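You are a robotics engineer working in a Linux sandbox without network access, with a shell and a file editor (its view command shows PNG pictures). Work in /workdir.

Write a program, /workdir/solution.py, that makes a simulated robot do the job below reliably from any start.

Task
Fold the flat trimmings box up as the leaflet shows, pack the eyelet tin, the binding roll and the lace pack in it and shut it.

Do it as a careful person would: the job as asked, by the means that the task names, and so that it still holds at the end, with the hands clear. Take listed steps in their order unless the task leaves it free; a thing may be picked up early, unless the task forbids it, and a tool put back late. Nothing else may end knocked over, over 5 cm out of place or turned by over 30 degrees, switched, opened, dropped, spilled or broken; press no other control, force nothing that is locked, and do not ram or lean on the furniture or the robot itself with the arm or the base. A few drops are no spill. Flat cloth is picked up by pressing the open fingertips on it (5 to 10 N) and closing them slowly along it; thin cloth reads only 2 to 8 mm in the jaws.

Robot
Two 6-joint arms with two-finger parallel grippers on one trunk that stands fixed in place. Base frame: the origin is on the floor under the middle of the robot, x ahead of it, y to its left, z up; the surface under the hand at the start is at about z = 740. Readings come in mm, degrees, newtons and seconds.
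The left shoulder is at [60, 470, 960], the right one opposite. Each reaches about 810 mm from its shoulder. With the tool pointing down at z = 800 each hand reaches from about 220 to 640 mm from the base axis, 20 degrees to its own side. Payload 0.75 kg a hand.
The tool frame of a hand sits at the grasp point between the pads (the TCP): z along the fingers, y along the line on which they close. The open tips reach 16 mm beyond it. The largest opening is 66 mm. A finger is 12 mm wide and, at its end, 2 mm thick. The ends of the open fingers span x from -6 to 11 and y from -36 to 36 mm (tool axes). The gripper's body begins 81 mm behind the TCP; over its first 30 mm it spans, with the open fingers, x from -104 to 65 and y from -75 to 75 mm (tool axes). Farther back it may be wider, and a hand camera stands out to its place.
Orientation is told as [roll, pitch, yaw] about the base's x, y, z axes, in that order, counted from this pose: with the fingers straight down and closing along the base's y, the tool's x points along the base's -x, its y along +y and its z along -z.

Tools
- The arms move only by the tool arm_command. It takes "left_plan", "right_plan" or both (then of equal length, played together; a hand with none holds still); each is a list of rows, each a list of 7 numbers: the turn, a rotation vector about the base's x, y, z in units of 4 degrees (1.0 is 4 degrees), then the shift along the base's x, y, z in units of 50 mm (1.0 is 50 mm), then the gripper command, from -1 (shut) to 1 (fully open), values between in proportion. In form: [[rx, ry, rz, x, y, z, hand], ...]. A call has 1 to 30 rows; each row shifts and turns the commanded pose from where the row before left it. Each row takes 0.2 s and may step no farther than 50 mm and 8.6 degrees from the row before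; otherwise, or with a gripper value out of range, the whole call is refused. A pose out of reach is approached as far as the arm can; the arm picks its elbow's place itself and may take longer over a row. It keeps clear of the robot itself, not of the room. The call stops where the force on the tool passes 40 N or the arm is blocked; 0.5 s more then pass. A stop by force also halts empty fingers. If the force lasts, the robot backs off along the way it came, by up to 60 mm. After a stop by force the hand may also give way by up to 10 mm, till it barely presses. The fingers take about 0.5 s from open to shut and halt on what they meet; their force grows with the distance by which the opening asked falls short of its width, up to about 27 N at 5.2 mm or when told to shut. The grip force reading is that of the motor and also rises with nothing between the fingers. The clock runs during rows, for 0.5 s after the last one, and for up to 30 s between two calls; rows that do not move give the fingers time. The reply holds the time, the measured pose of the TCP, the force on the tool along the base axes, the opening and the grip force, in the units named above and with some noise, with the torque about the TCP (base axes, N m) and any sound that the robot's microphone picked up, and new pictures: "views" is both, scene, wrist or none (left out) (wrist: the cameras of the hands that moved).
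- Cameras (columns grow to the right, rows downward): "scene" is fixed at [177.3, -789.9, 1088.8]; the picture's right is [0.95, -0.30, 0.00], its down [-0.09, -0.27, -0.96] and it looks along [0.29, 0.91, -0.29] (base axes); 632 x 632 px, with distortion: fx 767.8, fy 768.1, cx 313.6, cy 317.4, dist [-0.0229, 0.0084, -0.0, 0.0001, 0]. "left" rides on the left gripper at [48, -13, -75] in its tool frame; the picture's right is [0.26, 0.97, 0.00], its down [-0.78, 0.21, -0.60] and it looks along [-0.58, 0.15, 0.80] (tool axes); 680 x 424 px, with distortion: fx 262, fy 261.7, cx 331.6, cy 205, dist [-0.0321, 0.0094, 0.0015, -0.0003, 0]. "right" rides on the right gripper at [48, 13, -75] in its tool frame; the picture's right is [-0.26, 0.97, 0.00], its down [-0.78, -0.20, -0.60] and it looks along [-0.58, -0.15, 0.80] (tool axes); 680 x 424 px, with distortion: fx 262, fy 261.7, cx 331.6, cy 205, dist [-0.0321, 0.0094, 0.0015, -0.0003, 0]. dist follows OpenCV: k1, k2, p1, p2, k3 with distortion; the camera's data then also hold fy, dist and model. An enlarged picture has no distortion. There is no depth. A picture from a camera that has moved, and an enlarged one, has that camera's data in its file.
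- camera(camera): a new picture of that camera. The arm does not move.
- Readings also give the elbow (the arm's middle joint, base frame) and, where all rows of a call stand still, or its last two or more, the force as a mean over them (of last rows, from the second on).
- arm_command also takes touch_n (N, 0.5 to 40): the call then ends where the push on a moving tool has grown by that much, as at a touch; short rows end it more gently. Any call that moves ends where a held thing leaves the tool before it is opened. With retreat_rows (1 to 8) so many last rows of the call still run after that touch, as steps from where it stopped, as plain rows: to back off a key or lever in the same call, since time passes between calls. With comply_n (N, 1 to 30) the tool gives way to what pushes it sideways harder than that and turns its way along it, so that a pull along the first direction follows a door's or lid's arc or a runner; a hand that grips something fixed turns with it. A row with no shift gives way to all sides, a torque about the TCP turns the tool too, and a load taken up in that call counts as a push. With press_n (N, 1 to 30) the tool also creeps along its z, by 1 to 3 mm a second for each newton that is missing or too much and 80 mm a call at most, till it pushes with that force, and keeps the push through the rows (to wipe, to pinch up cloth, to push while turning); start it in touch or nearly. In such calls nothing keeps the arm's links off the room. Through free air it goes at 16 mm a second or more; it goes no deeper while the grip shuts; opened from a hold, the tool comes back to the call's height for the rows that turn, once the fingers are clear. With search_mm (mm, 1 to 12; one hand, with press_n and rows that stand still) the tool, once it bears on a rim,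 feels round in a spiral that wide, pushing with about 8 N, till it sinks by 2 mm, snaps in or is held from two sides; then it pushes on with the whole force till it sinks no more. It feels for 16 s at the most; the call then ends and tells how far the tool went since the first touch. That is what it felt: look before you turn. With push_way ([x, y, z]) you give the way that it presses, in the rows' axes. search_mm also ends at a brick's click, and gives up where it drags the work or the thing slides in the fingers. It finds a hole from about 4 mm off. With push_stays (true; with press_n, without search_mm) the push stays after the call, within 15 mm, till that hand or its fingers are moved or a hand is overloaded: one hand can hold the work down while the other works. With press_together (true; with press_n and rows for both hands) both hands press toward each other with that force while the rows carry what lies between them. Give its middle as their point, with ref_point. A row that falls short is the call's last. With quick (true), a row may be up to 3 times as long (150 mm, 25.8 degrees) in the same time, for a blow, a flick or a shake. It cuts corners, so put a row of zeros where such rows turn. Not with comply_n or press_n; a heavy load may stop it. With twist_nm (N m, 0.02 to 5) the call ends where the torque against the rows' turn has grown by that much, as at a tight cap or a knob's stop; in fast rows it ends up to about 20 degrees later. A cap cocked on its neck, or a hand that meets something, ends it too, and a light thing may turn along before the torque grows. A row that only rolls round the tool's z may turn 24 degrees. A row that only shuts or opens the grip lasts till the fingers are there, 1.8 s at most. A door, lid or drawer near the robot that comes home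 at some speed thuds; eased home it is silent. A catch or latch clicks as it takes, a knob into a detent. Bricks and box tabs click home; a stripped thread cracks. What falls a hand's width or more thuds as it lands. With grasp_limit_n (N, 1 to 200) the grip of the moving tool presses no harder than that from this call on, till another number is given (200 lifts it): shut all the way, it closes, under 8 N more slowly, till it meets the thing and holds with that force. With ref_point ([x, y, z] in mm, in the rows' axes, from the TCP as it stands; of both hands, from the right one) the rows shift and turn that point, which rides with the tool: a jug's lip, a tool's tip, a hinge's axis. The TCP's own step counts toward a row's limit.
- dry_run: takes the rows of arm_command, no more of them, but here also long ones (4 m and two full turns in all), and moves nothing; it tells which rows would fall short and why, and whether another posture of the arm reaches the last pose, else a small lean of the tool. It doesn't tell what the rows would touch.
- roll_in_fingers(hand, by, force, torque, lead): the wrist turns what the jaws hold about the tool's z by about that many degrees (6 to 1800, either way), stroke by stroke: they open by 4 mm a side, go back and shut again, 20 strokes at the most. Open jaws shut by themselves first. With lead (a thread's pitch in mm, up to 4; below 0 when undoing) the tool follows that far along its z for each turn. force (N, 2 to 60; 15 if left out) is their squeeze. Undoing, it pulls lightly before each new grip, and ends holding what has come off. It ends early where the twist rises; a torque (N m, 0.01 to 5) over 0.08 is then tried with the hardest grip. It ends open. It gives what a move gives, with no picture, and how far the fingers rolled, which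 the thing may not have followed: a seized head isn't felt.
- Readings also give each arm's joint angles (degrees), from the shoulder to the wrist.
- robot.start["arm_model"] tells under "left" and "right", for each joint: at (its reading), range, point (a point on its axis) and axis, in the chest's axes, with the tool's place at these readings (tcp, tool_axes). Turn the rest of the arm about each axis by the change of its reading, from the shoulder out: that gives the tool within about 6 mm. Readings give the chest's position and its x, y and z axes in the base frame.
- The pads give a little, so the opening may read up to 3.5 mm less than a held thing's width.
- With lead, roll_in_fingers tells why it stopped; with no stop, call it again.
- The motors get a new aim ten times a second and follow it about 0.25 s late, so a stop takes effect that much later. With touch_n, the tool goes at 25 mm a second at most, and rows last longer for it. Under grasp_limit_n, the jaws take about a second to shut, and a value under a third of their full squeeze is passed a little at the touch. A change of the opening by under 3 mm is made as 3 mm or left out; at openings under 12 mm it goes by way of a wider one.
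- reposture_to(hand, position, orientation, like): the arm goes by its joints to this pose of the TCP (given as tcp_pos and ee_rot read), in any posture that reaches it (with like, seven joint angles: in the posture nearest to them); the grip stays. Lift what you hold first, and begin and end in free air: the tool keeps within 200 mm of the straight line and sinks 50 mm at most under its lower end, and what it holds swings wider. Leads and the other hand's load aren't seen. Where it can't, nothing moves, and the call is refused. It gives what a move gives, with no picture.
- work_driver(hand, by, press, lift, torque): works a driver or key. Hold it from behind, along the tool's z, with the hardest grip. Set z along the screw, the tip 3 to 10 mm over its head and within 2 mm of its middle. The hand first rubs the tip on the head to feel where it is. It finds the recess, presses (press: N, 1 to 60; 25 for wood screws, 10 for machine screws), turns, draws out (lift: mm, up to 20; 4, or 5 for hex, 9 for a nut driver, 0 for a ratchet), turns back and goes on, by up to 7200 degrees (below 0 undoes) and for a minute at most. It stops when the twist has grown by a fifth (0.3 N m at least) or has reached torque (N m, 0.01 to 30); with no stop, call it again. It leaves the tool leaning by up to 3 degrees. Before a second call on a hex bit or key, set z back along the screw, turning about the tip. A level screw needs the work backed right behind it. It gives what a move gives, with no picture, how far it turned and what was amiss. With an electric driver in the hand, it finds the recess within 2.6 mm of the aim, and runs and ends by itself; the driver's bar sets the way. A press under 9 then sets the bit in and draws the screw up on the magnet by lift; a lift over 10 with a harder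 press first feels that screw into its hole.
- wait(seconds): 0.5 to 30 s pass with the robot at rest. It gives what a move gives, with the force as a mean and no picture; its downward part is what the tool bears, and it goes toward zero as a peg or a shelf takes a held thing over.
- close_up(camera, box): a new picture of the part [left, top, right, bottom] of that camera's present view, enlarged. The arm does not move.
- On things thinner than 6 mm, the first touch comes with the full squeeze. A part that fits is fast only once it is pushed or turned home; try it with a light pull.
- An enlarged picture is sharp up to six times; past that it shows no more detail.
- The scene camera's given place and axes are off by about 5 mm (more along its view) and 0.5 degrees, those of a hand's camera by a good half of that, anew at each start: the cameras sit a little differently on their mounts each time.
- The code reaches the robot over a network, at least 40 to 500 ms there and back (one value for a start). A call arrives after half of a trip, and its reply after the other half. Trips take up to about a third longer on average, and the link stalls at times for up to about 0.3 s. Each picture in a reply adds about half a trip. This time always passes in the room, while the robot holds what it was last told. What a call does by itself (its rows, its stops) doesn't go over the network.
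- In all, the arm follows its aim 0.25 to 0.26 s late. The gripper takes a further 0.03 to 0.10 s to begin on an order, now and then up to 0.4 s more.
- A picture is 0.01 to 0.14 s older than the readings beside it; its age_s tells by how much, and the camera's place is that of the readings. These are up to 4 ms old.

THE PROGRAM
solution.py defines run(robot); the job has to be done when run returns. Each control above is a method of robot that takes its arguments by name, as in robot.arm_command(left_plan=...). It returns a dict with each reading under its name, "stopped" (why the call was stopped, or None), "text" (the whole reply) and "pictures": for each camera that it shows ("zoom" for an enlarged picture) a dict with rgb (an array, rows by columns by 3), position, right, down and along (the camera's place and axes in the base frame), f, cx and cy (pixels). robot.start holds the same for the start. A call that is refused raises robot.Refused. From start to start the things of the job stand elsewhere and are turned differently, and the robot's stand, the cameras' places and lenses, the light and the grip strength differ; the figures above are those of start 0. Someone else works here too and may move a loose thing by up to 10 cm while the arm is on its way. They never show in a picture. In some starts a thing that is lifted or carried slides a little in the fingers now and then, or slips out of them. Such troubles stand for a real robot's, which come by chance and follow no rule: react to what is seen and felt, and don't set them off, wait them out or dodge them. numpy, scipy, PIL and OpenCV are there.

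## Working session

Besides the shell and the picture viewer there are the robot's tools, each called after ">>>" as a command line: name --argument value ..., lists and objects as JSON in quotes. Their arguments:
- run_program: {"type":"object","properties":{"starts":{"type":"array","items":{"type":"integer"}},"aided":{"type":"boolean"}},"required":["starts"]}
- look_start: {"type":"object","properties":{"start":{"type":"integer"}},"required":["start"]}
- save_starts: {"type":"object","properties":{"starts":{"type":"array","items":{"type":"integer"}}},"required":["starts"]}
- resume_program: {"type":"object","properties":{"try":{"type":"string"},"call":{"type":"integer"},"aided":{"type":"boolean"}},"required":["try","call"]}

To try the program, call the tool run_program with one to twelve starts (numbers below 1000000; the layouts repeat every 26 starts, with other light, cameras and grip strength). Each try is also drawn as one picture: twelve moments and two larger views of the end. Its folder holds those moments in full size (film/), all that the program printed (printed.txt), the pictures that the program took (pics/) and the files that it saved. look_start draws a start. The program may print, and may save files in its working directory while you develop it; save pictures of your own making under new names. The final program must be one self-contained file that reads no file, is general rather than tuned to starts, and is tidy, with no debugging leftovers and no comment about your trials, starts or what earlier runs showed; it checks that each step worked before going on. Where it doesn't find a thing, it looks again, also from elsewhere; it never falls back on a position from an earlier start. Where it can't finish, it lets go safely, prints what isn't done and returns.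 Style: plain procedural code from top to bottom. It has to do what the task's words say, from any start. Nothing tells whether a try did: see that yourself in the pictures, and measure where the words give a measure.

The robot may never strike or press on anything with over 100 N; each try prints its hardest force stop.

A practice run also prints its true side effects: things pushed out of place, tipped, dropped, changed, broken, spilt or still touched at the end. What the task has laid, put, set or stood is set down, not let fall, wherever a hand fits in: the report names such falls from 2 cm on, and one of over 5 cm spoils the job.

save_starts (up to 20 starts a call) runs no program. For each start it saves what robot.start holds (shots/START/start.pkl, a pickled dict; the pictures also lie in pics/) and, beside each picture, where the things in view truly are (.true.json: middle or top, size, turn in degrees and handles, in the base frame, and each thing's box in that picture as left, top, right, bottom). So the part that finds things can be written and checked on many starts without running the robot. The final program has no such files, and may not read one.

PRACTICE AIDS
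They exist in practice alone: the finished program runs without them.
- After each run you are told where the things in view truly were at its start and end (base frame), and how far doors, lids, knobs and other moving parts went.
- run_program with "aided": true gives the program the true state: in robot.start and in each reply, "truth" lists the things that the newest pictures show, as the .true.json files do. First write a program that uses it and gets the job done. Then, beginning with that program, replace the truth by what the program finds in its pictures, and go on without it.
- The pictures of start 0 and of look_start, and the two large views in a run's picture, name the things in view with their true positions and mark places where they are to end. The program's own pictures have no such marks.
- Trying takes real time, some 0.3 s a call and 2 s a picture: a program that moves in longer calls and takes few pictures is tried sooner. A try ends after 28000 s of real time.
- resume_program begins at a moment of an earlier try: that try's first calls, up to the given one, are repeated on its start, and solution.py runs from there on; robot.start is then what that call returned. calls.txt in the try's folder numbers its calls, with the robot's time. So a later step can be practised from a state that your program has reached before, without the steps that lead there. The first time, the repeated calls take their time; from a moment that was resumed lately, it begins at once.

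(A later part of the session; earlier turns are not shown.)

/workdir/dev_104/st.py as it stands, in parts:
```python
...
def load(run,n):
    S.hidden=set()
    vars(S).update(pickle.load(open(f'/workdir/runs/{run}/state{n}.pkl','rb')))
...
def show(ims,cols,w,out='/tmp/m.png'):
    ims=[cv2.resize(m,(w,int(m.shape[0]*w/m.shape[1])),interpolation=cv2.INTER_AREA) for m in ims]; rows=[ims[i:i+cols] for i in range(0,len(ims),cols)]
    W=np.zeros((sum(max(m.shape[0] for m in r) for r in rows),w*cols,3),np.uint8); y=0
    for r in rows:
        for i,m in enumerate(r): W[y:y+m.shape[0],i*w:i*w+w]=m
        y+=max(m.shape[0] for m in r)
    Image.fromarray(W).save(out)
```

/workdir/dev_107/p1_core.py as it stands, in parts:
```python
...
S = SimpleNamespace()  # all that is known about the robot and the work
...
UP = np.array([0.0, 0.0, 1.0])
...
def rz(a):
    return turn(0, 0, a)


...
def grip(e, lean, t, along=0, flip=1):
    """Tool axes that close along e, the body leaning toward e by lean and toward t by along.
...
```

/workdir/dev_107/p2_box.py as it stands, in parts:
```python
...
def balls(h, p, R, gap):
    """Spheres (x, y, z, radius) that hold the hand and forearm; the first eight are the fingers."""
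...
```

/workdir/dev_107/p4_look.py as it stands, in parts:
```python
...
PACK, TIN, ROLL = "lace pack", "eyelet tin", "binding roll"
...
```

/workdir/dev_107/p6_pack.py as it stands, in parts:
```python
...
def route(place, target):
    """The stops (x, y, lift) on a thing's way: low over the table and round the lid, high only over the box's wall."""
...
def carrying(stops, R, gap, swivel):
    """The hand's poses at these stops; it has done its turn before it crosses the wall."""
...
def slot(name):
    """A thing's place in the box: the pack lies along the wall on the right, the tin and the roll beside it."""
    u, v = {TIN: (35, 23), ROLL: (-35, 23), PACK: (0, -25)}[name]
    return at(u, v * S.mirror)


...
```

```bash
cd /workdir/dev; cat p4_look.py
```

```text
# ---------------------------------------------------------------- the table and the things

PACK, TIN, ROLL = "lace pack", "eyelet tin", "binding roll"
THING_HEIGHT = 17
WIDTH = {TIN: 51, ROLL: 50, PACK: 28}
PACK_LENGTH = 90
COLOURED_AREA = {PACK: 2400, TIN: 1650, ROLL: 1900}


def find_table(views):
    """The x of the table's front edge and the y of its right and left ends: sharp steps, beside which the views disagree."""
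    x, y = np.arange(140, 640, 2.0), np.arange(-680, 680, 2.0)
    maps = np.ma.masked_invalid([[table_map(view, layer, x, y, outside=np.nan) for layer in (np.log(view.light), 2 * view.warmth)]
                                 for view in views])

    def edginess(maps):
        def usual(values):
            return np.ma.median(np.ma.median(abs(values).sum(1), axis=0), axis=0).filled(0)

        discord = ndimage.maximum_filter1d(np.minimum(usual(maps - np.ma.median(maps, axis=0)), 0.3), 13)
        return np.pad(usual(maps[..., 4:] - maps[..., :-4]), 2) * discord

    front = x[np.argmax(edginess(maps[:, :, abs(y) < 330][:, :, ::4]) * (x > 170) * (x < 400))]
    ends = edginess(maps[..., x > front][..., ::4].swapaxes(2, 3))
    return front, y[np.argmax(ends * (y < -260))], y[np.argmax(ends * (y > 260))]


def coloured(view, name):
    if name == PACK:
        return (view.warmth > 0.7) & (view.green > 0.26)
    if name == ROLL:
        return (view.warmth > 0.35) & (view.green < -0.16)
    return (view.warmth < -0.3) & (view.light > 0.3)


def sight(view, name, base=0, least=0.75):
    """Where a thing that stands at this height over the table shows in a view: x, y and the turn of its long axis."""
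    cell = 1.5
    x, y = np.arange(S.front - 8, 800, cell), np.arange(S.ends[0] - 8, S.ends[1] + 8, cell)
    layer, footprint = coloured(view, name).astype(np.float32), True
    for z in [THING_HEIGHT] if name == TIN else [0, THING_HEIGHT]:
        patch = cv2.morphologyEx((table_map(view, layer, x, y, TABLE + base + z) > 0.5).astype(np.uint8), cv2.MORPH_CLOSE, disc(7))
        outlines = cv2.findContours(patch, cv2.RETR_EXTERNAL, cv2.CHAIN_APPROX_SIMPLE)[0]
        if not outlines:
            return None
        footprint = footprint & cv2.fillConvexPoly(0 * patch, cv2.convexHull(max(outlines, key=cv2.contourArea)), 1)
    points = np.argwhere(footprint)[:, ::-1] * cell + [x[0], y[0]]
    S.ratio = len(points) * cell**2 / COLOURED_AREA[name]  #dev
    if not least < len(points) * cell**2 / COLOURED_AREA[name] < 1.35:
        return None
    return np.r_[points.mean(0), azimuth(np.linalg.eigh(np.cov(points.T))[1][:, 1])]


def locate(views, name, **options):
    """The sighting of a thing that agrees best with the others, or None."""
    sightings = [found for view in views if (found := sight(view, name, **options)) is not None]
    return min(sightings, key=lambda a: sum(norm(a[:2] - b[:2]) for b in sightings), default=None)


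# ---------------------------------------------------------------- looking

CAMERAS = (*HANDS, "scene")
SURVEYS = [(105, 35, 400, 0), (150, 20, 360, 70), (80, 25, 400, 30)]  # azimuth, zenith angle, distance, spin
CALIBRATION_VIEWS = [(40, 200, 180, 12, 400, 90), (0, 0, 170, 10, 340, 0), (0, 40, 180, 25, 300, -90), (0, 0, 90, 20, 300, 140),
                     (-20, 60, -120, 30, 280, 90), (0, 0, 200, 35, 330, 90), (0, 0, 70, 45, 300, 60), (0, 0, 70, 45, 300, -60)]


def aimed(h, target, az, zenith, distance, spin):
    """Tip and tool axes with which the hand's camera, so far from the target, sees it just past the fingers."""
    e = rz(az * SIDE[h])[:, 0]
    R = grip(e, zenith, rz(-90 * SIDE[h]) @ -e) @ rz(spin * SIDE[h]) @ ry(14)
    return target + distance * swing(e, 90 - zenith) + R @ (TIP - [48, -13 * SIDE[h], -75]), R


def park(h, survey=0):
    """Takes the hand up to where its camera overlooks the box."""
    points = box_points()
    target = np.clip((points.min(0) + points.max(0)) / 2, [380, -60, TABLE], [480, 60, TABLE + 40])
    p, R = aimed(h, target + [0, 25 * SIDE[h], 0], *SURVEYS[survey])
    if h not in S.idle or norm(p - S.goal[h][0]) > 40 or norm(turn_between(R, S.goal[h][1])) > 5:
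        travel(h, p, R, 66, height=930)
    S.idle.add(h)


def overview(survey=0):
    for h in HANDS:
        park(h, survey)
    return [full_view(camera) for camera in CAMERAS]


def find_blank():
    """Finds the blank, and from many views of it how far the joints and cameras are off their readings."""
    for survey in range(len(SURVEYS)):
        views = overview(survey)
        S.est["box"] = search_blank(views)
        S.mirror = 1 if abs(S.est["box"][2]) < 90 else -1
        for h in HANDS:
            for x, y, *view in CALIBRATION_VIEWS:
                p, R = aimed(h, np.array([440 + x, (60 + y) * SIDE[h] + at(0, 57)[1] / 2, TABLE]), *view)
                if room(h, p, R, 66) > -3:
                    travel(h, p, R, 66, height=860)
                    views.append(full_view(h))
            park(h)
        corners = {h: find_tip_corners(h, views) for h in HANDS}
        S.est = refine(views, S.est, CALIBRATION, (50, 40, 30, 20, 12, 7, 4, 3, 3),
                       lambda est: np.ravel([own_picture(h, est, TIP_CORNERS) - corners[h] for h in HANDS]) / 0.7)
        for h in HANDS:
            S.goal[h] = [*pose(h), ZERO]
        report("blank", views)  #dev
        if agreement(views, S.est)[0] > 0.72:
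            return views
    raise Trouble("the blank was not found")


def fit_views(views, folds, guesses=()):
    """Takes over the fit to these views if it is a good one."""
    def doubtful(est):
        return [name for name in FOLDS if name not in S.fixed and (found := agreement(views, est, [name]))[0] < 0.25 and found[1] > 25]

    est = fit_box(views, S.est, folds, guesses)
    if doubts := doubtful(est):
        note("doubts", doubts)  #dev
        est = max(est, fit_box(views, est, doubts), key=lambda trial: agreement(views, trial)[0])
    if good := agreement(views, est)[0] > 0.55:
        S.est = est
    report("see" if good else "BAD", views, est)  #dev
    return good


def see(*folds, guesses=()):
    """Looks at the box, also from elsewhere if need be, and brings its estimate up to date; the named folds have moved."""
    for h in HANDS:
        park(h)
    S.views = [close_view(camera, box_points(), 40) for camera in CAMERAS]
    if fit_views(S.views, folds, guesses):
        return
    for survey in (1, 2, 0):
        S.views = overview(survey)
        if fit_views(S.views, folds, guesses):
            return
    raise Trouble("the box can't be made out")


def note_things(views):
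    """Takes over the places of those things that the views show, and tells which they are."""
    seen = {name: found for name in WIDTH if (found := locate(views, name)) is not None}
    S.things.update(seen)
    return seen


def find_thing(name):
    """Looks for a thing from all sides of the box and then over both ends of the table."""
    for survey in range(len(SURVEYS)):
        if name in note_things(overview(survey)):
            return
    for x, y in ((420, 300), (540, 240), (340, 380)):
        for h in HANDS:
            travel(h, *aimed(h, np.array([x, y * SIDE[h], TABLE]), 170, 20, 340, 0), 66, height=930)
            if name in note_things([full_view(h)]):
                return
    raise Trouble(f"the {name} was not found")
```

```bash
cd /workdir/dev; cat > /tmp/a.py <<'E'
exec(open('st.py').read())
import glob
ims=[np.array(Image.open(f).convert('RGB')) for f in ['/workdir/runs/107_start52/pics/669_left.png','/workdir/runs/107_start52/pics/683_left.png']+sorted(glob.glob('/workdir/runs/107_start52/film/*'))[-3:-1]]
show(ims,2,700)
E
python3 /tmp/a.py; ls /workdir/runs/107_start52/film; grep -n -i "side effect\|pushed\|truly\|leaflet\|lamp\|stand" /workdir/runs/107_start52/printed.txt | head
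```

```text
00_0s.png
01_49s.png
02_107s.png
03_161s.png
04_255s.png
05_381s.png
06_524s.png
07_684s.png
08_849s.png
09_1013s.png
10_1193s.png
11_1414s.pngTraceback (most recent call last):
  File "/tmp/a.py", line 3, in <module>
    ims=[np.array(Image.open(f).convert('RGB')) for f in ['/workdir/runs/107_start52/pics/669_left.png','/workdir/runs/107_start52/pics/683_left.png']+sorted(glob.glob('/workdir/runs/107_start52/film/*'))[-3:-1]]
                  ~~~~~~~~~~^^^
    fp = builtins.open(filename, "rb")
FileNotFoundError: [Errno 2] No such file or directory: '/workdir/runs/107_start52/pics/669_left.png'
```

View /tmp/m.png

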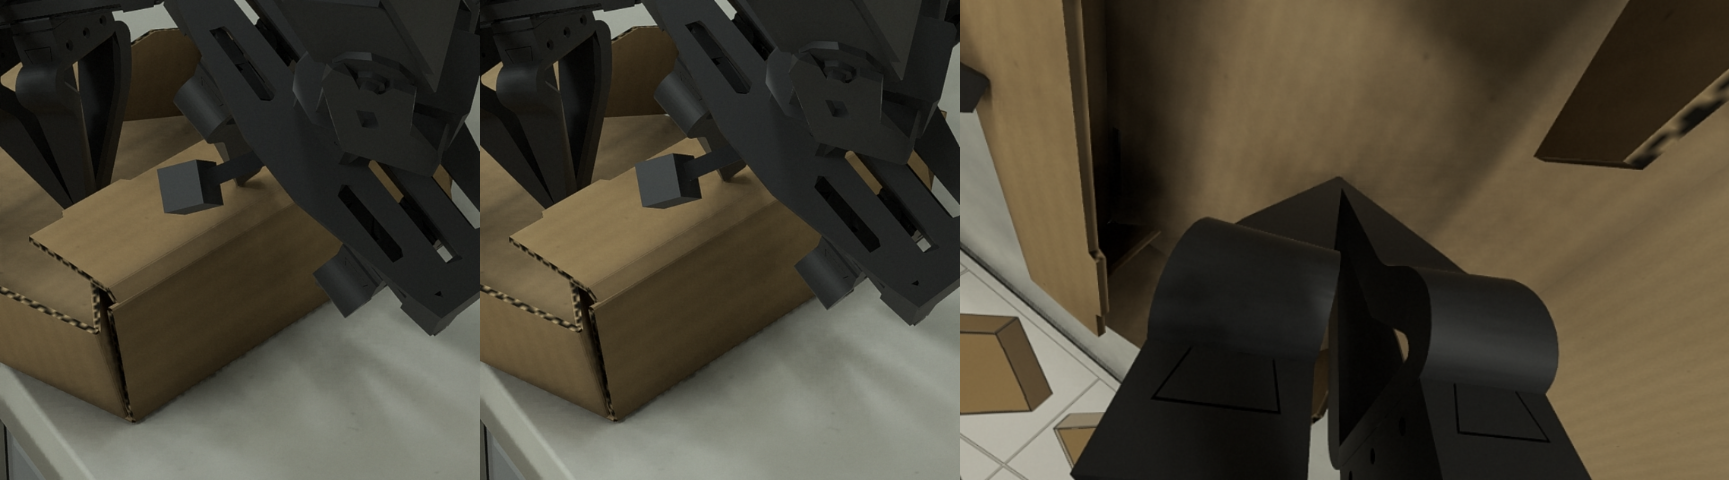

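```bash
cd /workdir/dev; ls /workdir/runs/107_start52/pics | grep left.png | tail -8; cat > /tmp/a.py <<'E'
exec(open('st.py').read())
import glob
L=sorted(glob.glob('/workdir/runs/107_start52/pics/*left.png'))
ims=[np.array(Image.open(f).convert('RGB')) for f in L[-6:-4]+sorted(glob.glob('/workdir/runs/107_start52/film/*'))[-2:]]
show(ims,2,600)
E
python3 /tmp/a.py
```

```text
717_left.png
721_left.png
723_left.png
725_left.png
740_left.png
754_left.png
769_left.png
783_left.png
```

View /tmp/m.png

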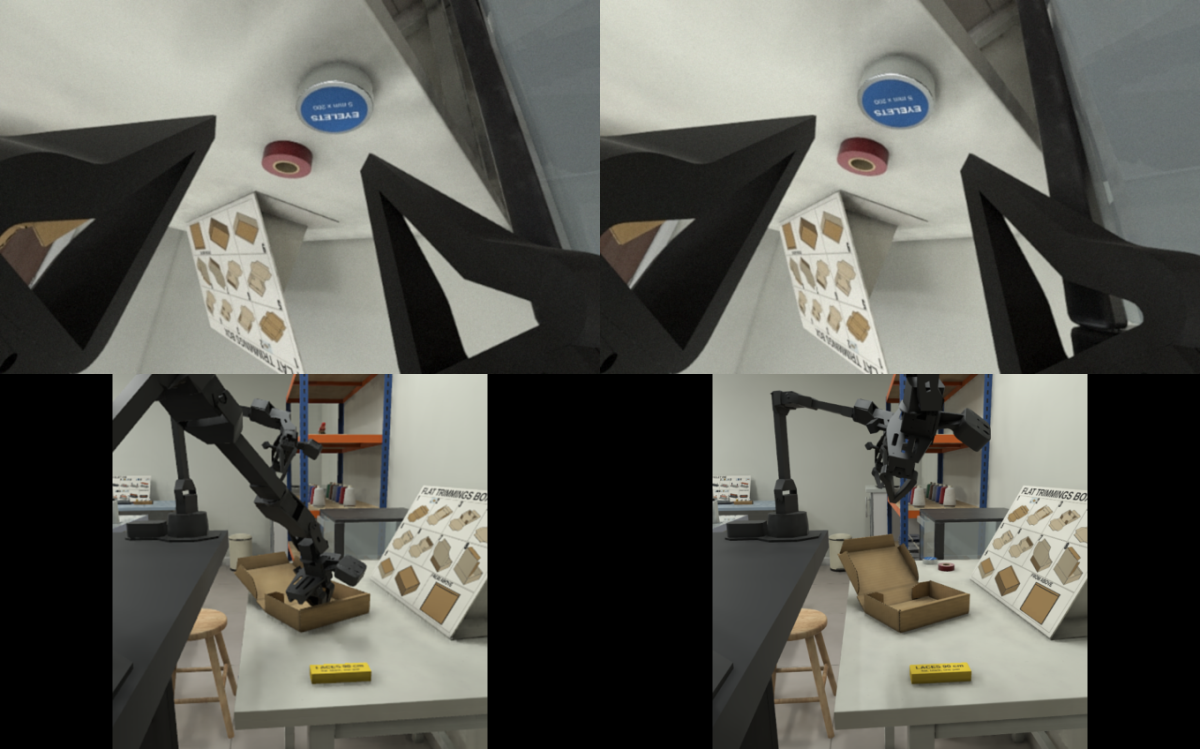

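```bash
cd /workdir/dev; grep -h " table " /workdir/runs/107_start*/log.txt | cut -c1-170; cat > /tmp/a.py <<'E'
exec(open('st.py').read())
load('107_start52',681)
print(S.ends,S.front)
e=rz(30.2)[:,0]; R=grip(e,0,np.cross(UP,e),30,1)
p=carrying(route(S.things[TIN],slot(TIN)),R,66,0)[0][0]
for q in (p-75*R[:,2],p+22*UP,p):
    b=balls('left',q,R,66); k=(b[:,1]+b[:,3]).argmax(); print(q,b[k],k)
print(b)
E
python3 /tmp/a.py; python3 - <<'E'
import json,glob
for f in sorted(glob.glob('/workdir/shots/*/pics/*scene*.true.json'))[:2]+sorted(glob.glob('/workdir/shots/*/*scene*.true.json'))[:2]:
    d=json.load(open(f)); print(f,[ (t['name'],t.get('centre') or t.get('top'),t.get('size')) for t in (d if isinstance(d,list) else d.get('things',d)) if 'trimmings box ' not in t['name']])
E
```

```text
45 table 266.0 (-380.0 484.0) eyelet tin:[454.3 385.1 176.5] binding roll:[565.9 346.9 104.4] lace pack:[427.6 -291.1 144.1]
114 lift left 25 1 table 0.8 level 1.1 edge 1.0 behind 12.9
201 lift right 25 -1 table 0.3 level 1.7 edge 0.9 behind 7.3
387 lift right 20 1 table 1.4 level 0.9 edge 1.2 behind 10.4
488 lift left 0 1 table 0.6 level 2.5 edge -2.0 behind 9.8
535 lift left 0 1 table 0.6 level 2.3 edge 0.3 behind 12.5
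582 lift left 30 -1 table 0.4 level 0.8 edge -0.2 behind 9.4
45 table 214.0 (-474.0 384.0) eyelet tin:[613. 258.8 103.9] binding roll:[407. 295.1 79.7] lace pack:[408.3 -314.5 -148.9]
84 lift right 25 1 table 0.9 level 1.2 edge 0.1 behind 10.5
99 lift right 25 1 table 0.7 level 1.3 edge -0.1 behind 11.9
170 lift left 25 -1 table 0.2 level 1.4 edge 0.2 behind 8.5
356 lift left 20 1 table 1.2 level 1.1 edge 0.3 behind 10.9
45 table 266.0 (-430.0 432.0) eyelet tin:[522. 302.3 88.8] binding roll:[370.3 330. 154.5] lace pack:[426.6 -354.1 152.3]
78 lift left 20 1 table 1.0 level 1.1 edge -1.1 behind 11.8
149 lift right 30 1 table 1.5 level 0.5 edge -0.5 behind 12.0
333 lift right 20 1 table 1.9 level 0.8 edge -0.2 behind 10.5
433 lift left 0 1 table 0.1 level 2.6 edge -0.5 behind 11.4
481 lift left 0 1 table 0.6 level 2.2 edge -1.4 behind 11.6
526 lift left 30 -1 table 0.5 level 1.2 edge 1.2 behind 13.5
45 table 308.0 (-482.0 378.0) eyelet tin:[420.3 236.9 -168.9] binding roll:[538.2 283.9 81.7] lace pack:[487.8 -310.8 46.2]
228 lift right 25 1 table 1.3 level 0.6 edge -1.9 behind 10.0
243 lift right 20 1 table 1.3 level 1.1 edge -1.2 behind 10.7
258 lift right 25 1 table 1.1 level 1.1 edge -1.4 behind 9.4
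329 lift left 30 1 table 1.2 level 0.2 edge 1.0 behind 11.8
511 lift left 20 1 table 0.8 level 1.2 edge 0.7 behind 10.4
526 lift left 20 1 table 0.9 level 1.3 edge 0.1 behind 9.3
624 lift right 10 1 table 1.2 level 1.4 edge 0.1 behind 11.4
669 lift right 10 1 table 0.8 level 1.8 edge -0.7 behind 10.1
684 lift right 10 1 table 1.0 level 1.4 edge -2.0 behind 10.1
728 lift right 30 -1 table 0.3 level 0.7 edge 1.4 behind 10.7
743 lift right 30 1 table 1.3 level 0.7 edge 0.4 behind 11.6
45 table 266.0 (-430.0 430.0) eyelet tin:[629.5 256.3 -177.1] binding roll:[561.7 377.9 179.2] lace pack:[448.8 -274.3 -165.1]
121 lift right 25 1 table 1.6 level 1.5 edge -0.2 behind 10.4
192 lift left 25 1 table 1.2 level 0.7 edge 0.9 behind 12.2
396 lift left 20 1 table 1.1 level 1.2 edge 0.5 behind 9.2
498 lift right 0 1 table 3.1 level 1.9 edge 0.7 behind 12.4
547 lift right 0 1 table 1.1 level 2.5 edge -1.6 behind 10.0
594 lift right 30 -1 table 1.2 level 0.9 edge 0.5 behind 10.9
43 table 314.0 (-328.0 528.0) eyelet tin:[514.9 419.3 81.2] binding roll:[419. 371.3 149. ] lace pack:[659.3 -201.7 55.1]
100 lift right 25 1 table 2.2 level 1.7 edge -0.1 behind 10.8
114 lift right 25 1 table 2.3 level 1.3 edge -0.2 behind 11.9
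184 lift left 30 -1 table 1.4 level 0.5 edge -1.0 behind 9.2
394 lift left 20 1 table 1.4 level 1.3 edge 2.2 behind 11.0
409 lift left 20 1 table 1.4 level 1.4 edge 0.9 behind 8.5
507 lift right 10 1 table 2.7 level 1.3 edge -1.4 behind 11.2
552 lift right 20 1 table 1.5 level 1.9 edge 0.3 behind 12.3
567 lift right 10 1 table 1.4 level 2.8 edge -0.1 behind 10.4
615 lift right 30 -1 table 1.0 level 1.7 edge 2.5 behind 11.6
43 table 258.0 (-432.0 424.0) eyelet tin:[505.3 350.7 74.1] binding roll:[623.1 204.8 -144.1] lace pack:[450.8 -326.7 177.9]
128 lift right 25 1 table 0.2 level 1.7 edge -0.0 behind 11.6
197 lift left 30 1 table 2.7 level 0.2 edge -0.9 behind 13.0
378 lift left 20 1 table 2.1 level 2.1 edge 1.9 behind 10.9
502 lift right 0 1 table 1.8 level 1.4 edge -1.8 behind 11.0
622 lift right 0 1 table -0.6 level 2.6 edge -0.4 behind 12.2
636 lift right 0 -1 table -0.7 level 2.8 edge -0.1 behind 11.8
650 lift right 10 1 table -0.5 level 2.6 edge -0.1 behind 11.8
697 lift right 25 1 table 0.5 level 1.4 edge 2.4 behind 13.9
45 table 264.0 (-434.0 430.0) eyelet tin:[340. 247.9 63.5] binding roll:[580.7 338.6 121.2] lace pack:[560.1 -363.8 123.6]
131 lift right 25 1 table 2.0 level 0.5 edge -0.6 behind 11.0
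202 lift left 30 1 table 1.4 level 0.5 edge 0.4 behind 11.0
386 lift left 20 1 table 0.9 level 1.3 edge 0.1 behind 8.5
401 lift left 20 1 table 0.8 level 1.0 edge -0.4 behind 8.2
515 lift right 0 1 table 2.0 level 2.3 edge 0.7 behind 13.2
563 lift right 0 1 table 1.5 level 1.7 edge -1.2 behind 11.0
610 lift right 30 -1 table 0.9 level 1.0 edge -0.3 behind 11.9
45 table 260.0 (-434.0 430.0) eyelet tin:[581.2 223.5 -137.5] binding roll:[529.9 323.1 153.6] lace pack:[636.2 -332.5 112.3]
77 lift left 20 1 table 0.9 level 0.9 edge -0.5 behind 11.5
146 lift right 25 1 table -0.1 level 0.8 edge -0.9 behind 11.5
327 lift right 20 1 table -0.2 level 1.4 edge 1.3 behind 10.2
444 lift left 0 1 table -0.7 level 2.9 edge -0.6 behind 11.0
489 lift left 0 1 table 1.5 level 1.5 edge -0.6 behind 11.0
536 lift left 25 -1 table 0.3 level 1.3 edge 1.4 behind 10.3
45 table 220.0 (-432.0 432.0) eyelet tin:[537.4 287.7 77.8] binding roll:[293.5 376.8 113.9] lace pack:[446.4 -305.6 158.1]
102 lift left 25 1 table 2.0 level 0.7 edge -1.0 behind 9.2
115 lift left 25 1 table 2.0 level 1.0 edge -0.4 behind 10.4
130 lift left 20 1 table 1.8 level 0.9 edge -1.2 behind 9.2
144 lift left 20 1 table 1.9 level 0.8 edge -1.2 behind 10.8
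215 lift right 30 1 table 1.4 level 0.5 edge -0.5 behind 11.9
396 lift right 20 1 table 1.0 level 1.5 edge 1.6 behind 9.5
496 lift left 0 1 table 0.4 level 2.7 edge 0.8 behind 12.3
511 lift left 0 -1 table 0.3 level 2.6 edge -0.7 behind 11.5
559 lift left 0 1 table 1.8 level 1.8 edge -1.6 behind 10.4
603 lift left 25 -1 table 0.8 level 0.9 edge 1.5 behind 11.4
43 table 316.0 (-480.0 380.0) eyelet tin:[598.6 287.4 63.3] binding roll:[504.8 169.5 57.4] lace pack:[573.1 -346.7 -153.4]
142 lift left 20 1 table 0.4 level 1.4 edge -0.8 behind 11.3
157 lift left 25 1 table 0.7 level 0.9 edge -1.3 behind 12.1
224 lift right 30 -1 table 0.5 level 0.5 edge -0.6 behind 12.0
408 lift right 20 1 table 1.2 level 1.0 edge 0.3 behind 11.2
509 lift left 10 1 table 0.3 level 1.8 edge -0.6 behind 10.9
557 lift left 10 1 table -0.1 level 2.4 edge -0.9 behind 11.4
604 lift left 30 -1 table -0.2 level 1.2 edge 1.8 behind 11.6
45 table 312.0 (-478.0 384.0) eyelet tin:[377.1 347.3 85.2] binding roll:[628.5 292.2 50.7] lace pack:[427. -297. 54.1]
134 lift left 25 1 table 1.1 level 1.3 edge -0.5 behind 10.7
204 lift right 30 -1 table 0.5 level 0.6 edge -0.4 behind 12.2
389 lift right 20 1 table 1.3 level 1.0 edge 1.1 behind 12.1
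491 lift left 10 1 table 1.0 level 1.7 edge -0.2 behind 12.1
540 lift left 10 1 table 0.7 level 1.9 edge -1.3 behind 10.9
587 lift left 30 -1 table 0.2 level 0.9 edge -0.6 behind 11.8
[np.float64(-380.0), np.float64(484.0)] 266.0
[509.7 466.  811.5] [456.4 557.4 999.8  30. ] 17
[528.5 433.6 768.5] [475.3 525.  956.8  30. ] 17
[528.5 433.6 746.5] [475.3 525.  934.8  30. ] 17
[[ 557.8  452.9  750.     5. ]
 [ 557.7  463.   770.3   11. ]
 [ 557.4  473.4  793.9   17. ]
 [ 554.1  485.   818.3   20. ]
 [ 497.3  417.7  750.     5. ]
 [ 488.5  422.8  770.3   11. ]
 [ 479.6  428.1  793.9   17. ]
 [ 471.1  436.8  818.3   20. ]
 [ 453.3  451.5  843.9   23. ]
 [ 477.5  465.6  843.9   23. ]
 [ 501.7  479.7  843.9   23. ]
 [ 525.9  493.7  843.9   23. ]
 [ 550.1  507.8  843.9   23. ]
 [ 532.3  427.1  898.6   31. ]
 [ 510.8  464.   892.5   18. ]
 [ 491.6  496.9  878.5   34. ]
 [ 482.8  512.1  908.8   32. ]
 [ 475.3  525.   934.8   30. ]
 [ 472.5  504.1  805.9   20. ]
 [ 447.   520.6  969.2   28. ]
 [ 418.6  516.1 1003.6   28. ]
 [ 380.8  510.2 1049.5   28. ]
 [ 343.   504.3 1095.3   28. ]]
/workdir/shots/0/pics/000_scene.true.json [('flat trimmings box', [456.0, 21.0, 741.0], [183.0, 138.0, 3.0]), ('eyelet tin', [456.0, 381.0, 748.0], [51.0, 51.0, 17.0]), ('binding roll', [567.0, 344.0, 748.0], [52.0, 49.0, 16.0]), ('lace pack', [427.0, -292.0, 748.0], [90.0, 28.0, 17.0])]
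/workdir/shots/1/pics/000_scene.true.json [('flat trimmings box', [468.0, 48.0, 741.0], [183.0, 138.0, 3.0]), ('eyelet tin', [398.0, 343.0, 748.0], [51.0, 51.0, 17.0]), ('binding roll', [467.0, 263.0, 748.0], [52.0, 49.0, 16.0]), ('lace pack', [529.0, -277.0, 748.0], [90.0, 28.0, 17.0])]
```

```bash
cd /workdir/runs; grep -h -A1 " blank " 107_start*/log.txt | cut -c1-260; for s in 57 64 65; do echo "=== $s"; awk '/== shut the lid/{p=1} p' 107_start$s/log.txt | cut -c1-170 | head -64; done
```

```text
45 blank agree 0.87 [455.1 23.8 34.9] [-0.9 2.8 -0.1]
45 left joints:[1.1 -0.2 0.2 -1.9 0.6 -0.5] right joints:[-1. -0.2 -0. 3.4 0.2 -2.6] left camera:[0.3 1.3 1. -0.1 0. -0.1] right camera:[-3.7 0.5 2.7 -0. 0.1 -0.2] scene camera:[-0.1 -12. -0.5 -0.4 -0.1 -0.2]
--
45 blank agree 0.86 [366.9 11.2 159.5] [-1.1 2.2 0.5]
45 left joints:[1.7 -0.5 0.5 -2.5 1.9 1. ] right joints:[-0.2 -0.3 0.4 2.2 -1.8 0.6] left camera:[0.6 -1.4 -4.2 -0. 0.2 -0.1] right camera:[-2.2 -1.7 6.9 0.3 0.4 -0. ] scene camera:[-7.2 2.5 2.6 -0.5 0.2 -0.5]
--
45 blank agree 0.84 [428.7 -72.2 6.8] [2.7 0.8 -0.2]
45 left joints:[0.2 0.4 -0.8 -0.3 0.7 -3.6] right joints:[0.2 0.3 -0.9 -0.2 0.6 0.6] left camera:[4.1 -1.1 -5.6 0.2 0.1 0.2] right camera:[2.9 -0.7 1.6 0.1 -0.1 -0. ] scene camera:[0.9 0.6 -1.1 -0.4 -0.2 -0.2]
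--
45 blank agree 0.86 [441.5 33.2 -164.5] [-5.5 -2.8 -0.5]
45 left joints:[-1. 0.2 -0.2 2.1 1.4 -0.8] right joints:[-0.2 -0.1 0.1 -0.2 2.1 0.4] left camera:[3. 2.9 1.3 0. 0.3 0. ] right camera:[2.4 -2.2 -0.2 0.1 0.1 0.1] scene camera:[-1.1 -0. 4.3 0.4 -0.2 0.2]
--
45 blank agree 0.88 [409.9 102.8 175.8] [2.9 -2.2 -0.2]
45 left joints:[-0.2 0.4 -0.6 0.2 0. 1.5] right joints:[-1.1 -0.1 0.1 2. 0.3 -0.4] left camera:[2.1 1.5 -0.2 0.4 0.4 0.1] right camera:[0.7 0.8 -3.2 -0.1 0.3 0.1] scene camera:[3.1 2.5 2.1 -0.1 0.1 0.4]
--
43 blank agree 0.86 [448.7 152.4 -176.1] [0.7 0.4 -0.1]
43 left joints:[-1.3 0.1 -0.1 3.6 -0.9 2.3] right joints:[1. 0. -0. -2.8 -0.7 0. ] left camera:[-1.2 1.5 -1.7 0.1 0. -0. ] right camera:[0.2 0.3 0.1 -0. 0.1 -0.2] scene camera:[-4.7 -4.3 4.9 -0.1 0. 0.4]
--
43 blank agree 0.82 [420.1 136.8 -181.2] [-6.9 -5.2 -0.2]
43 left joints:[-1.5 -0.2 0.3 2.4 0. 0.8] right joints:[2. 0.4 -0.2 -6.9 2.4 0.7] left camera:[3.2 -2.6 -3.5 0.1 0.2 0.2] right camera:[-1.6 2.8 -0.4 -0.1 -0. 0. ] scene camera:[-10.4 -6.9 -5.3 -0.1 0.3 0.7]
--
45 blank agree 0.88 [431.1 -8.8 -155.6] [-0.9 -2.8 -0.6]
45 left joints:[0.5 -0.2 0.3 -2.1 -0.6 -2.6] right joints:[-2.2 -0.5 0.3 4.4 1.9 -3.4] left camera:[-0.1 -0.9 1.4 0.4 0.2 0.1] right camera:[-2.5 -1.2 0.9 -0.2 0.4 0. ] scene camera:[-11.5 -8. 2.2 -0. 0.2 0.8]
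--
45 blank agree 0.87 [468.6 -44.1 15.5] [-4.4 -3.1 -0.5]
45 left joints:[1. -0.1 -0.5 -3.6 2. -3.9] right joints:[1.4 0.4 -0.4 -4.7 1.5 2.3] left camera:[-0.9 -1.1 -0.2 -0. -0.2 0.1] right camera:[-0.2 -1.5 -1.3 -0.5 0.1 -0. ] scene camera:[-5.7 -4.8 5. 0.3 -0.3 0.2]
--
45 blank agree 0.90 [374.8 -16.2 -33.8] [5.8 -0.2 0.2]
45 left joints:[0.9 -0.1 -0.3 -2.5 -0.2 2.5] right joints:[1. -0. -0. -2.8 -1.9 -1.9] left camera:[-1.7 -1. 6.1 0.1 -0. -0. ] right camera:[2.5 1. -0.4 -0.3 0.4 -0.1] scene camera:[0.3 -0.1 -1.2 0.3 0.1 -0.7]
--
43 blank agree 0.89 [480.8 -144.4 18.8] [0.8 -0.4 -0.2]
43 left joints:[-1.5 0.4 -0.6 3.7 -0.3 2.3] right joints:[-0.3 -0.2 0.2 0.6 -0.4 -2.6] left camera:[4.5 -0.3 -0.2 -0.1 0.1 -0.1] right camera:[-3.4 -2.1 4.2 0.1 0.4 -0.2] scene camera:[-2.9 -0.7 5. 0.3 0.5 0.1]
--
45 blank agree 0.88 [473.9 -12.2 -9.3] [-0.1 3.8 0.7]
45 left joints:[-0.4 0.4 -0.5 2. 1.1 0.2] right joints:[0.1 -0.1 -0. 0.9 -0.5 2.8] left camera:[-0.3 -0.4 -2. 0.2 -0.1 -0.1] right camera:[-1.2 1.1 2.3 0.2 0.2 0.1] scene camera:[2.2 -0.9 -0.2 -0.5 -0.6 0.1]
=== 57
918 == shut the lid
926 r swing [ 2 111 137] [ 2 150 98] err [2 0 -1] g 54.6
928 r swing [ 1 70 113] [ 1 117 67] err [1 0 -2] g 65.3
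930 r swing [2 56 94] [ 2 102 48] err [2 0 0] g 65.1
932 r swing [2 42 88] [2 88 43] err [2 0 0] g 65.1
934 r swing [0 29 85] [0 77 40] err [0 0 0] g 65.3
936 r swing [-1 20 82] [-1 68 37] err [-1 0 -1] g 65.8
942 see agree 0.91 [421.2 31.7 -209.2] [-5.8 -2.3 -0.2] bw=92 l=53
948 l 60.3 0.9 [ 1 -61 112] [ 1 -35 138] err [1 1 3] g 37.0
949 l 72.3 1.4 [-1 -59 105] [-1 -33 131] err [-1 1 1] g 37.0
950 l 84.3 1.6 [-1 -55 100] [-1 -29 126] err [-1 2 0] g 37.0
951 l 96.3 1.8 [-1 -51 97] [-1 -25 123] err [-1 1 1] g 37.2
952 l 108.3 2.2 [ 0 -48 94] [ 0 -21 120] err [0 0 1] g 37.2
953 l 122 2.7 [ 0 -42 93] [ 0 -15 120] err [0 -1 2] g 37.4
954 STOP stopped in row 3 (left hand): the held thing left the tool; the commanded pose is now the measured one ()
955 l down 57.7 [-3 -34 88] [-3 -17 105] err [0 0 0] g 24.4
956 l down 62.3 [-3 -36 77] [-3 -19 94] err [-3 6 -3] g 24.2
957 l down 67.0 [-2 -37 69] [-2 -20 86] err [-2 7 -1] g 24.4
958 l down 71.6 [-3 -40 58] [-3 -23 75] err [-3 6 -3] g 24.4
959 l down 76.3 [-3 -41 50] [-3 -24 67] err [-3 6 -2] g 24.4
960 l off flap 30 [-4 -50 49] [-4 -24 64] err [-1 1 -2] g 30.1
961 l off flap 15 [-4 -63 53] [-4 -23 64] err [-1 1 -3] g 42.2
962 l off flap -3 [-4 -71 66] [-4 -21 64] err [-1 3 -3] g 50.4
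965 l pressed [-3 -74 49] [-3 -24 46] err [0 0 -1] g 50.2
977 see agree 0.82 [420.7 32.4 -209. ] [-5.3 -1.6 0. ] bw=88 l=87 fl=87 fbe=84/89
977 flush 1267.2
=== 64
693 == shut the lid
701 l swing [ 1 151 99] [ 1 112 138] err [1 1 0] g 55.4
703 l swing [ 0 116 69] [ 0 70 115] err [0 0 1] g 65.3
705 l swing [-1 102 47] [0 56 93] err [0 0 0] g 64.9
706 l swing [0 89 42] [0 43 88] err [0 1 0] g 64.9
708 l swing [0 76 39] [0 28 84] err [0 -1 0] g 64.9
709 l swing [0 68 37] [0 21 81] err [0 0 0] g 64.9
715 see agree 0.86 [418.6 -25.3 31.1] [-4.4 -4.3 0.1] bw=91 l=53 fbe=86/90
719 r 58.4 0.3 [ 0 -35 138] [ 0 -61 112] err [0 0 0] g 37.1
720 r 70.4 0.8 [-1 -34 134] [-1 -60 107] err [-1 -1 1] g 37.1
721 r 82.4 1.4 [ 0 -30 130] [ 0 -57 103] err [0 -1 1] g 37.1
722 r 94.4 1.8 [ 1 -26 124] [ 1 -52 98] err [1 -1 -1] g 37.1
723 r 106.4 2.3 [ 1 -21 123] [ 1 -47 96] err [1 0 1] g 37.1
724 r 122 3.0 [ 1 -15 121] [ 1 -42 95] err [1 -2 2] g 37.4
725 r down 57.6 [ 0 -18 110] [ 1 -37 91] err [0 2 2] g 26.5
726 r down 62.4 [-3 -19 97] [-3 -37 78] err [-3 5 -2] g 26.5
727 r down 67.2 [-3 -18 90] [-2 -36 72] err [-2 8 1] g 25.8
728 r down 72.0 [-3 -21 79] [-3 -40 60] err [-3 7 0] g 26.5
729 r down 76.8 [-3 -23 70] [-3 -42 52] err [-3 6 0] g 26.2
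730 r off flap 30 [-3 -23 70] [-3 -49 55] err [0 1 1] g 30.3
731 r off flap 15 [-3 -21 71] [-3 -61 60] err [-1 2 1] g 42.2
732 r off flap -3 [-3 -18 71] [-3 -68 73] err [0 5 1] g 50.3
734 STOP stopped in row 1 (right hand): the force on the tool passed its limit at 40 N (the readings are from after the stop); the commanded pose is now the measured one 
734 TROUBLE stopped in row 1 (right hand): the force on the tool passed its limit at 40 N (the readings are from after the stop); the commanded pose is now the measured o
745 see agree 0.92 [421.9 -25. 31.5] [-4.1 -3. -0.5] bw=51 l=46 fl=76
745 == shut the lid
753 l swing [ 0 100 34] [0 74 59] err [0 0 0] g 36.4
754 l swing [0 81 31] [0 55 57] err [0 0 -1] g 36.4
756 l swing [0 72 32] [0 37 66] err [0 0 -2] g 48.3
758 l swing [-1 69 37] [-1 21 81] err [-1 1 -1] g 65.6
764 see agree 0.88 [427.1 -33.1 31.3] [-4.9 -3.1 0.3] bw=84 l=56 fbe=85/89
769 r 76.3 0.6 [ 0 -23 138] [ 0 -50 112] err [0 -2 0] g 37.1
770 r 88.3 1.1 [ 1 -18 136] [ 1 -44 110] err [1 0 2] g 37.1
771 r 100.3 1.2 [ 0 -13 130] [ 0 -39 103] err [0 1 -1] g 37.1
772 r 112.3 1.6 [ 2 -9 129] [ 1 -35 102] err [1 0 1] g 37.1
773 r 122 1.9 [ 1 -4 126] [ 1 -31 100] err [1 0 0] g 37.1
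774 r down 61.8 [-2 -8 113] [-2 -27 94] err [-2 4 0] g 26.5
775 r down 67.4 [-1 -3 109] [-1 -27 85] err [-1 11 4] g 34.0
776 r down 72.9 [ 0 -4 108] [ 0 -27 83] err [0 14 13] g 34.3
777 r down 78.5 [ 2 -6 105] [ 3 -30 79] err [2 13 21] g 35.0
778 r down 84.1 [ 4 -11 100] [ 5 -35 73] err [4 10 26] g 36.7
779 r off flap 30 [ 8 0 113] [ 7 -35 92] err [3 6 10] g 40.5
780 r off flap 15 [ 6 3 112] [ 5 -44 98] err [2 10 11] g 48.3
781 r off flap -3 [ 5 7 110] [ 4 -49 110] err [1 14 9] g 56.4
782 STOP stopped in row 15 (right hand): the force on the tool passed its limit at 40 N (the readings are from after the stop); the commanded pose is now the measured one
782 TROUBLE stopped in row 15 (right hand): the force on the tool passed its limit at 40 N (the readings are from after the stop); the commanded pose is now the measured 
795 see agree 0.94 [453.2 -34.7 29.5] [-3.8 -3.7 -0.5] bw=52 l=47 fwg=92
795 == shut the lid
798 == move the box
810 see agree 0.89 [420.4 -23.2 30. ] [-4.6 -3.2 0. ]
817 l swing [ 1 100 32] [1 74 58] err [1 0 -2] g 36.0
819 l swing [1 81 32] [2 55 57] err [1 0 0] g 36.0
821 l swing [1 72 34] [1 38 67] err [1 0 0] g 47.6
822 l swing [0 69 38] [-1 21 83] err [-1 0 1] g 66.0
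828 see agree 0.91 [423. -29.4 30.2] [-4. -3.4 0.2] bw=86 l=60 fbe=86/89
834 r 77.3 0.5 [ 0 -30 125] [ 0 -57 99] err [0 -1 0] g 37.1
835 r 89.3 0.9 [ 0 -27 121] [ 0 -53 95] err [0 -1 0] g 37.1
836 r 101.3 1.4 [ 0 -22 118] [ 0 -48 92] err [0 -1 0] g 37.1
837 r 113.3 1.8 [ 0 -16 117] [ 0 -43 91] err [0 -1 1] g 37.1
838 r 122 2.3 [ 2 -13 118] [ 2 -40 91] err [2 -2 2] g 37.4
839 r down 64.2 [-2 -16 102] [-2 -34 84] err [-2 2 -2] g 25.2
840 r down 68.5 [-2 -16 96] [-2 -35 78] err [-2 4 0] g 25.8
841 r down 72.9 [-1 -19 88] [-1 -37 69] err [-1 4 0] g 26.5
842 r down 77.3 [-2 -22 78] [-2 -41 59] err [-2 2 -1] g 26.5
=== 65
808 == shut the lid
817 STOP stopped in row 1 (left hand): the force on the tool passed its limit at 40 N (the readings are from after the stop); the commanded pose is now the measured one (
817 TROUBLE stopped in row 1 (left hand): the force on the tool passed its limit at 40 N (the readings are from after the stop); the commanded pose is now the measured on
828 doubts (lid)
828 see agree 0.82 [456.7 -50.9 26.7] [5.7 0.1 -0.3] bw=19
828 == shut the lid
831 == move the box
844 see agree 0.81 [421. -25.2 29.9] [6. -0.2 -0.1]
847 choose (1 0 -1) -12.4
848 STOP stopped in row 17 (left hand): the force on the tool passed its limit at 48 N (the readings are from after the stop); the commanded pose is now the measured one 
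848 TROUBLE stopped in row 17 (left hand): the force on the tool passed its limit at 48 N (the readings are from after the stop); the commanded pose is now the measured o
859 see agree 0.77 [420.1 -24.1 29.8] [6.1 -0.1 -0.2] bw=7 l=19 fl=63/56
859 == shut the lid
868 l swing [ 1 150 99] [ 1 112 137] err [1 0 -1] g 54.3
869 l swing [ 0 115 69] [ 0 69 115] err [0 -1 0] g 65.4
871 l swing [-1 101 47] [-1 55 94] err [-1 -1 0] g 65.4
873 l swing [2 88 45] [2 41 91] err [2 -1 3] g 65.7
875 l swing [0 78 37] [0 30 81] err [0 1 -3] g 65.7
877 l swing [-2 68 36] [-2 20 81] err [-2 -1 -1] g 65.4
883 see agree 0.85 [426.3 -31.7 28.9] [5.3 -0.7 -0.1] bw=85 l=57 fl=56 nbe=83/89 fs=94 fbe=84/89
889 r 55.8 0.5 [ 0 -28 144] [ 0 -54 118] err [0 1 1] g 36.9
890 r 67.8 0.7 [ 0 -26 138] [ 0 -52 111] err [0 1 0] g 36.9
891 r 79.8 0.8 [ 0 -23 133] [ 0 -49 107] err [0 2 0] g 36.9
892 r 91.8 1.0 [-1 -19 129] [-1 -45 103] err [-1 1 0] g 36.9
893 r 103.8 1.1 [ 0 -15 125] [ 0 -41 98] err [0 1 -1] g 37.2
894 r 115.8 1.5 [ 1 -11 123] [ 1 -38 97] err [1 -1 0] g 37.2
895 r 122 1.7 [ 0 -8 122] [ 0 -34 96] err [0 0 0] g 37.2
896 r down 62.0 [ 1 -11 111] [ 1 -29 93] err [1 4 1] g 25.8
897 r down 67.2 [ 1 -16 103] [ 1 -34 84] err [1 3 2] g 26.6
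898 r down 72.4 [-1 -19 90] [ 0 -38 72] err [-1 2 0] g 26.6
899 r down 77.5 [-1 -22 81] [-1 -40 62] err [-1 2 0] g 26.6
900 r down 82.7 [-2 -24 68] [-2 -42 50] err [-2 1 -1] g 26.2
901 r off flap 30 [-2 -24 68] [-2 -51 53] err [-1 0 0] g 31.2
902 r off flap 15 [-2 -20 69] [-2 -60 58] err [-1 3 1] g 41.4
903 r off flap -3 [-3 -19 67] [-3 -69 69] err [-1 5 -2] g 50.5
906 r pressed [-1 -25 47] [-1 -75 50] err [0 -1 0] g 50.5
914 doubts (near wing)
914 see agree 0.76 [423.5 -29.4 27.9] [6.5 -0.4 -0.1] l=90/95 fl=87 nwg=79/91 fbe=83/89
914 flush 3494.2
```

```bash
cd /workdir/runs; echo 64; awk '$1>=724 && $1<=738' 107_start64/force.txt; awk '$1>=842' 107_start64/log.txt | cut -c1-170; echo 65; awk '$1>=812 && $1<=820' 107_start65/force.txt;  awk '$1>=846 && $1<=849' 107_start65/force.txt; awk '$1>=690 && $1<=808' 107_start65/log.txt | cut -c1-150 | grep -v grasp;  grep -h "pressed\|flush" 107_start*/log.txt; for s in 55 57 58 60 64 65 66 67; do n=$(grep " pressed" 107_start$s/log.txt | tail -1 | cut -d' ' -f1); echo $s; awk -v n=$n '$1>=n-3 && $1<=n' 107_start$s/force.txt; done
```

```text
64
724 right -3.0 -8.0 4.0 -14.0 -13.0 7.0 21 91
725 right 4.0 -3.0 4.0 -6.0 -8.0 10.0 21 91
726 right 6.0 0.0 4.0 3.0 -2.0 10.0 11 91
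727 right -2.0 -5.0 6.0 -11.0 -10.0 10.0 21 91
728 right 2.0 -1.0 6.0 3.0 -2.0 10.0 11 91
729 right -0.0 -4.0 6.0 -6.0 -7.0 10.0 14 91
730 right 2.0 1.0 -4.0 0.0 -1.0 -6.0 7 91
731 right 6.0 6.0 -5.0 -0.0 -1.0 -7.0 7 88
732 right -8.0 -7.0 4.0 -14.0 -17.0 6.0 23 83
733 right -5.0 -4.0 27.0 1.0 0.0 10.0 10 84
734 right -3.0 -4.0 2.0 0.0 0.0 10.0 10 83
735 left 8.0 -8.0 -7.0 12.0 -11.0 -8.0 18 101
736 left -0.0 -0.0 -8.0 -0.0 -0.0 -9.0 18 97
738 left -1.0 -0.0 -6.0 0.0 -1.0 -7.0 9 96
842 r down 77.3 [-2 -22 78] [-2 -41 59] err [-2 2 -1] g 26.5
843 r down 81.7 [-2 -24 67] [-2 -43 48] err [-2 1 -3] g 26.5
844 r off flap 30 [-2 -23 66] [-2 -50 51] err [0 1 -1] g 30.3
845 r off flap 15 [-2 -22 67] [-2 -61 57] err [0 3 0] g 41.1
846 r off flap -3 [-2 -20 67] [-2 -71 69] err [0 4 0] g 50.3
848 r pressed [-1 -24 47] [-1 -74 50] err [1 0 0] g 50.3
856 doubts (near back ear near wing far wing)
856 see agree 0.78 [422.1 -29.1 29.3] [-3.9 -3.1 0.3] l=92 fl=87 nbe=112 nwg=79/90 fs=94/90 fbe=84/89 fwg=79/92
856 flush 3177.2
65
812 right 19.0 8.0 -8.0 26.0 13.0 -8.0 30 64
813 right 6.0 4.0 17.0 -0.0 -0.0 15.0 27 64
814 left -6.0 3.0 6.0 -9.0 7.0 11.0 16 124
815 left -13.0 19.0 13.0 -11.0 9.0 9.0 17 116
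816 left -17.0 29.0 21.0 -12.0 11.0 9.0 18 107
817 left -2.0 1.0 1.0 -10.0 10.0 10.0 17 107
818 left 8.0 -6.0 -7.0 11.0 -9.0 -9.0 17 111
819 left 1.0 -1.0 -6.0 -1.0 -0.0 -9.0 9 108
847 right -2.0 -2.0 19.0 -0.0 -0.0 15.0 28 67
848 left -4.0 6.0 11.0 -4.0 6.0 14.0 16 141
849 left 4.0 -5.0 -10.0 6.0 -7.0 -12.0 16 146
694 took eyelet tin 50.2 [0.3 -0.8 0.1]
703 set eyelet tin 50.2 [-0.3 -1.2 0.2] [0. 0. 0.]
708 choose (20 0 1 -40.2 79.8) -1.4
711 hover eyelet tin [481. 289.4 117.9] [479.9 289.4 -154.3] (476.0 290.0 748.0)
719 took eyelet tin 49.8 [-0.7 0.8 -1.3]
729 set eyelet tin 49.8 [1. -0.5 -0.9] [0. 0. 0.]
734 see agree 0.84 [425. -22.3 30.1] [5. -1.3 0.1] fbe=84
734 == pack the binding roll
734 choose (20 0 1 -69.9 80.1) -2.5
734 aside binding roll [293.4 376.8 110.7] [330 380 0] 36.7
736 hover binding roll [293.4 376.8 110.7] [294.4 375.5 -164.6] (290.0 377.0 748.0)
744 took binding roll 48.6 [0.8 0.1 -0.6]
752 set binding roll 48.6 [0.1 0.1 -0.7] [0. 0. 0.]
757 choose (20 0 1 -69.9 80.1) -1.8
760 hover binding roll [329.7 381.3 180. ] [330.3 380.1 138.4] (327.0 381.0 748.0)
767 took binding roll 49.0 [0.5 0.3 -0.5]
778 set binding roll 49.0 [0.4 0.9 -0.7] [0. 0. 0.]
783 see agree 0.80 [425.1 -22.1 30.2] [5.1 -0.1 0.2]
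783 == pack the lace pack
786 hover lace pack [448.2 -301.7 158.1] [447.9 -304.7 158.1] (440.0 -303.0 748.0)
792 took lace pack 27.0 [2.1 0.5 0. ]
803 set lace pack 27.0 [2. 1.3 0.5] [0. 0. 0.]
808 see agree 0.79 [425.4 -23.1 30.4] [5.4 -1.1 0.4]
808 == shut the lid
728 r pressed [ 4 -38 58] [ 3 -89 61] err [0 -1 0] g 50.7
787 r pressed [-4 -23 46] [-3 -73 49] err [-1 0 -1] g 49.7
795 flush 2761.2
965 l pressed [-3 -74 49] [-3 -24 46] err [0 0 -1] g 50.2
977 flush 1267.2
793 l pressed [-2 -74 49] [-2 -25 46] err [0 1 -1] g 49.6
801 flush 2497.2
839 l pressed [-2 -75 49] [-1 -25 46] err [0 -1 -1] g 50.2
847 flush 3530.2
848 r pressed [-1 -24 47] [-1 -74 50] err [1 0 0] g 50.3
856 flush 3177.2
906 r pressed [-1 -25 47] [-1 -75 50] err [0 -1 0] g 50.5
914 flush 3494.2
803 r pressed [-1 -25 47] [-1 -76 50] err [0 1 0] g 50.3
815 flush 2344.7
792 r pressed [-2 -28 46] [-1 -78 49] err [0 0 -1] g 50.5
800 flush 2042.8
55
784 right -9.0 -9.0 3.0 -14.0 -16.0 7.0 23 85
785 right -0.0 -1.0 6.0 1.0 0.0 11.0 15 86
786 right -4.0 -4.0 0.0 -10.0 -11.0 3.0 15 85
787 right 3.0 3.0 -6.0 4.0 4.0 -4.0 6 85
57
962 left -7.0 8.0 3.0 -14.0 17.0 7.0 23 84
963 left -0.0 0.0 7.0 1.0 -0.0 11.0 13 85
964 left 6.0 -6.0 -5.0 3.0 -3.0 -5.0 7 85
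965 left 5.0 -6.0 -5.0 3.0 -4.0 -6.0 7 85
58
790 left -8.0 8.0 3.0 -14.0 17.0 7.0 23 83
791 left 1.0 -0.0 6.0 1.0 -1.0 10.0 11 84
792 left 9.0 -12.0 -5.0 14.0 -17.0 -3.0 22 84
793 left 10.0 -12.0 -5.0 12.0 -15.0 -4.0 20 84
60
836 left -9.0 8.0 4.0 -14.0 17.0 7.0 23 84
837 left 1.0 -2.0 7.0 1.0 -0.0 10.0 19 85
838 left -8.0 10.0 4.0 -14.0 16.0 8.0 23 84
839 left 10.0 -12.0 -5.0 11.0 -12.0 -4.0 17 84
64
845 right 1.0 2.0 -7.0 -0.0 -1.0 -7.0 7 88
846 right -7.0 -7.0 2.0 -14.0 -17.0 7.0 23 83
847 right 1.0 2.0 5.0 1.0 0.0 10.0 23 84
848 right -6.0 -8.0 2.0 -14.0 -14.0 6.0 21 83
65
903 right -9.0 -8.0 3.0 -14.0 -17.0 7.0 23 83
904 right 1.0 2.0 5.0 1.0 0.0 10.0 17 83
905 right 5.0 7.0 -5.0 4.0 4.0 -5.0 7 83
906 right 0.0 0.0 -6.0 1.0 1.0 -5.0 5 83
66
800 right -8.0 -10.0 3.0 -14.0 -17.0 7.0 23 84
801 right -1.0 -1.0 5.0 1.0 1.0 10.0 23 84
802 right -4.0 -4.0 2.0 -9.0 -10.0 2.0 14 83
803 right 7.0 8.0 -0.0 11.0 12.0 0.0 16 84
67
789 right -8.0 -8.0 4.0 -14.0 -17.0 7.0 23 83
790 right 0.0 1.0 6.0 1.0 1.0 10.0 11 84
791 right 2.0 2.0 -2.0 6.0 7.0 1.0 9 84
792 right 9.0 11.0 -6.0 13.0 15.0 -4.0 20 84
```

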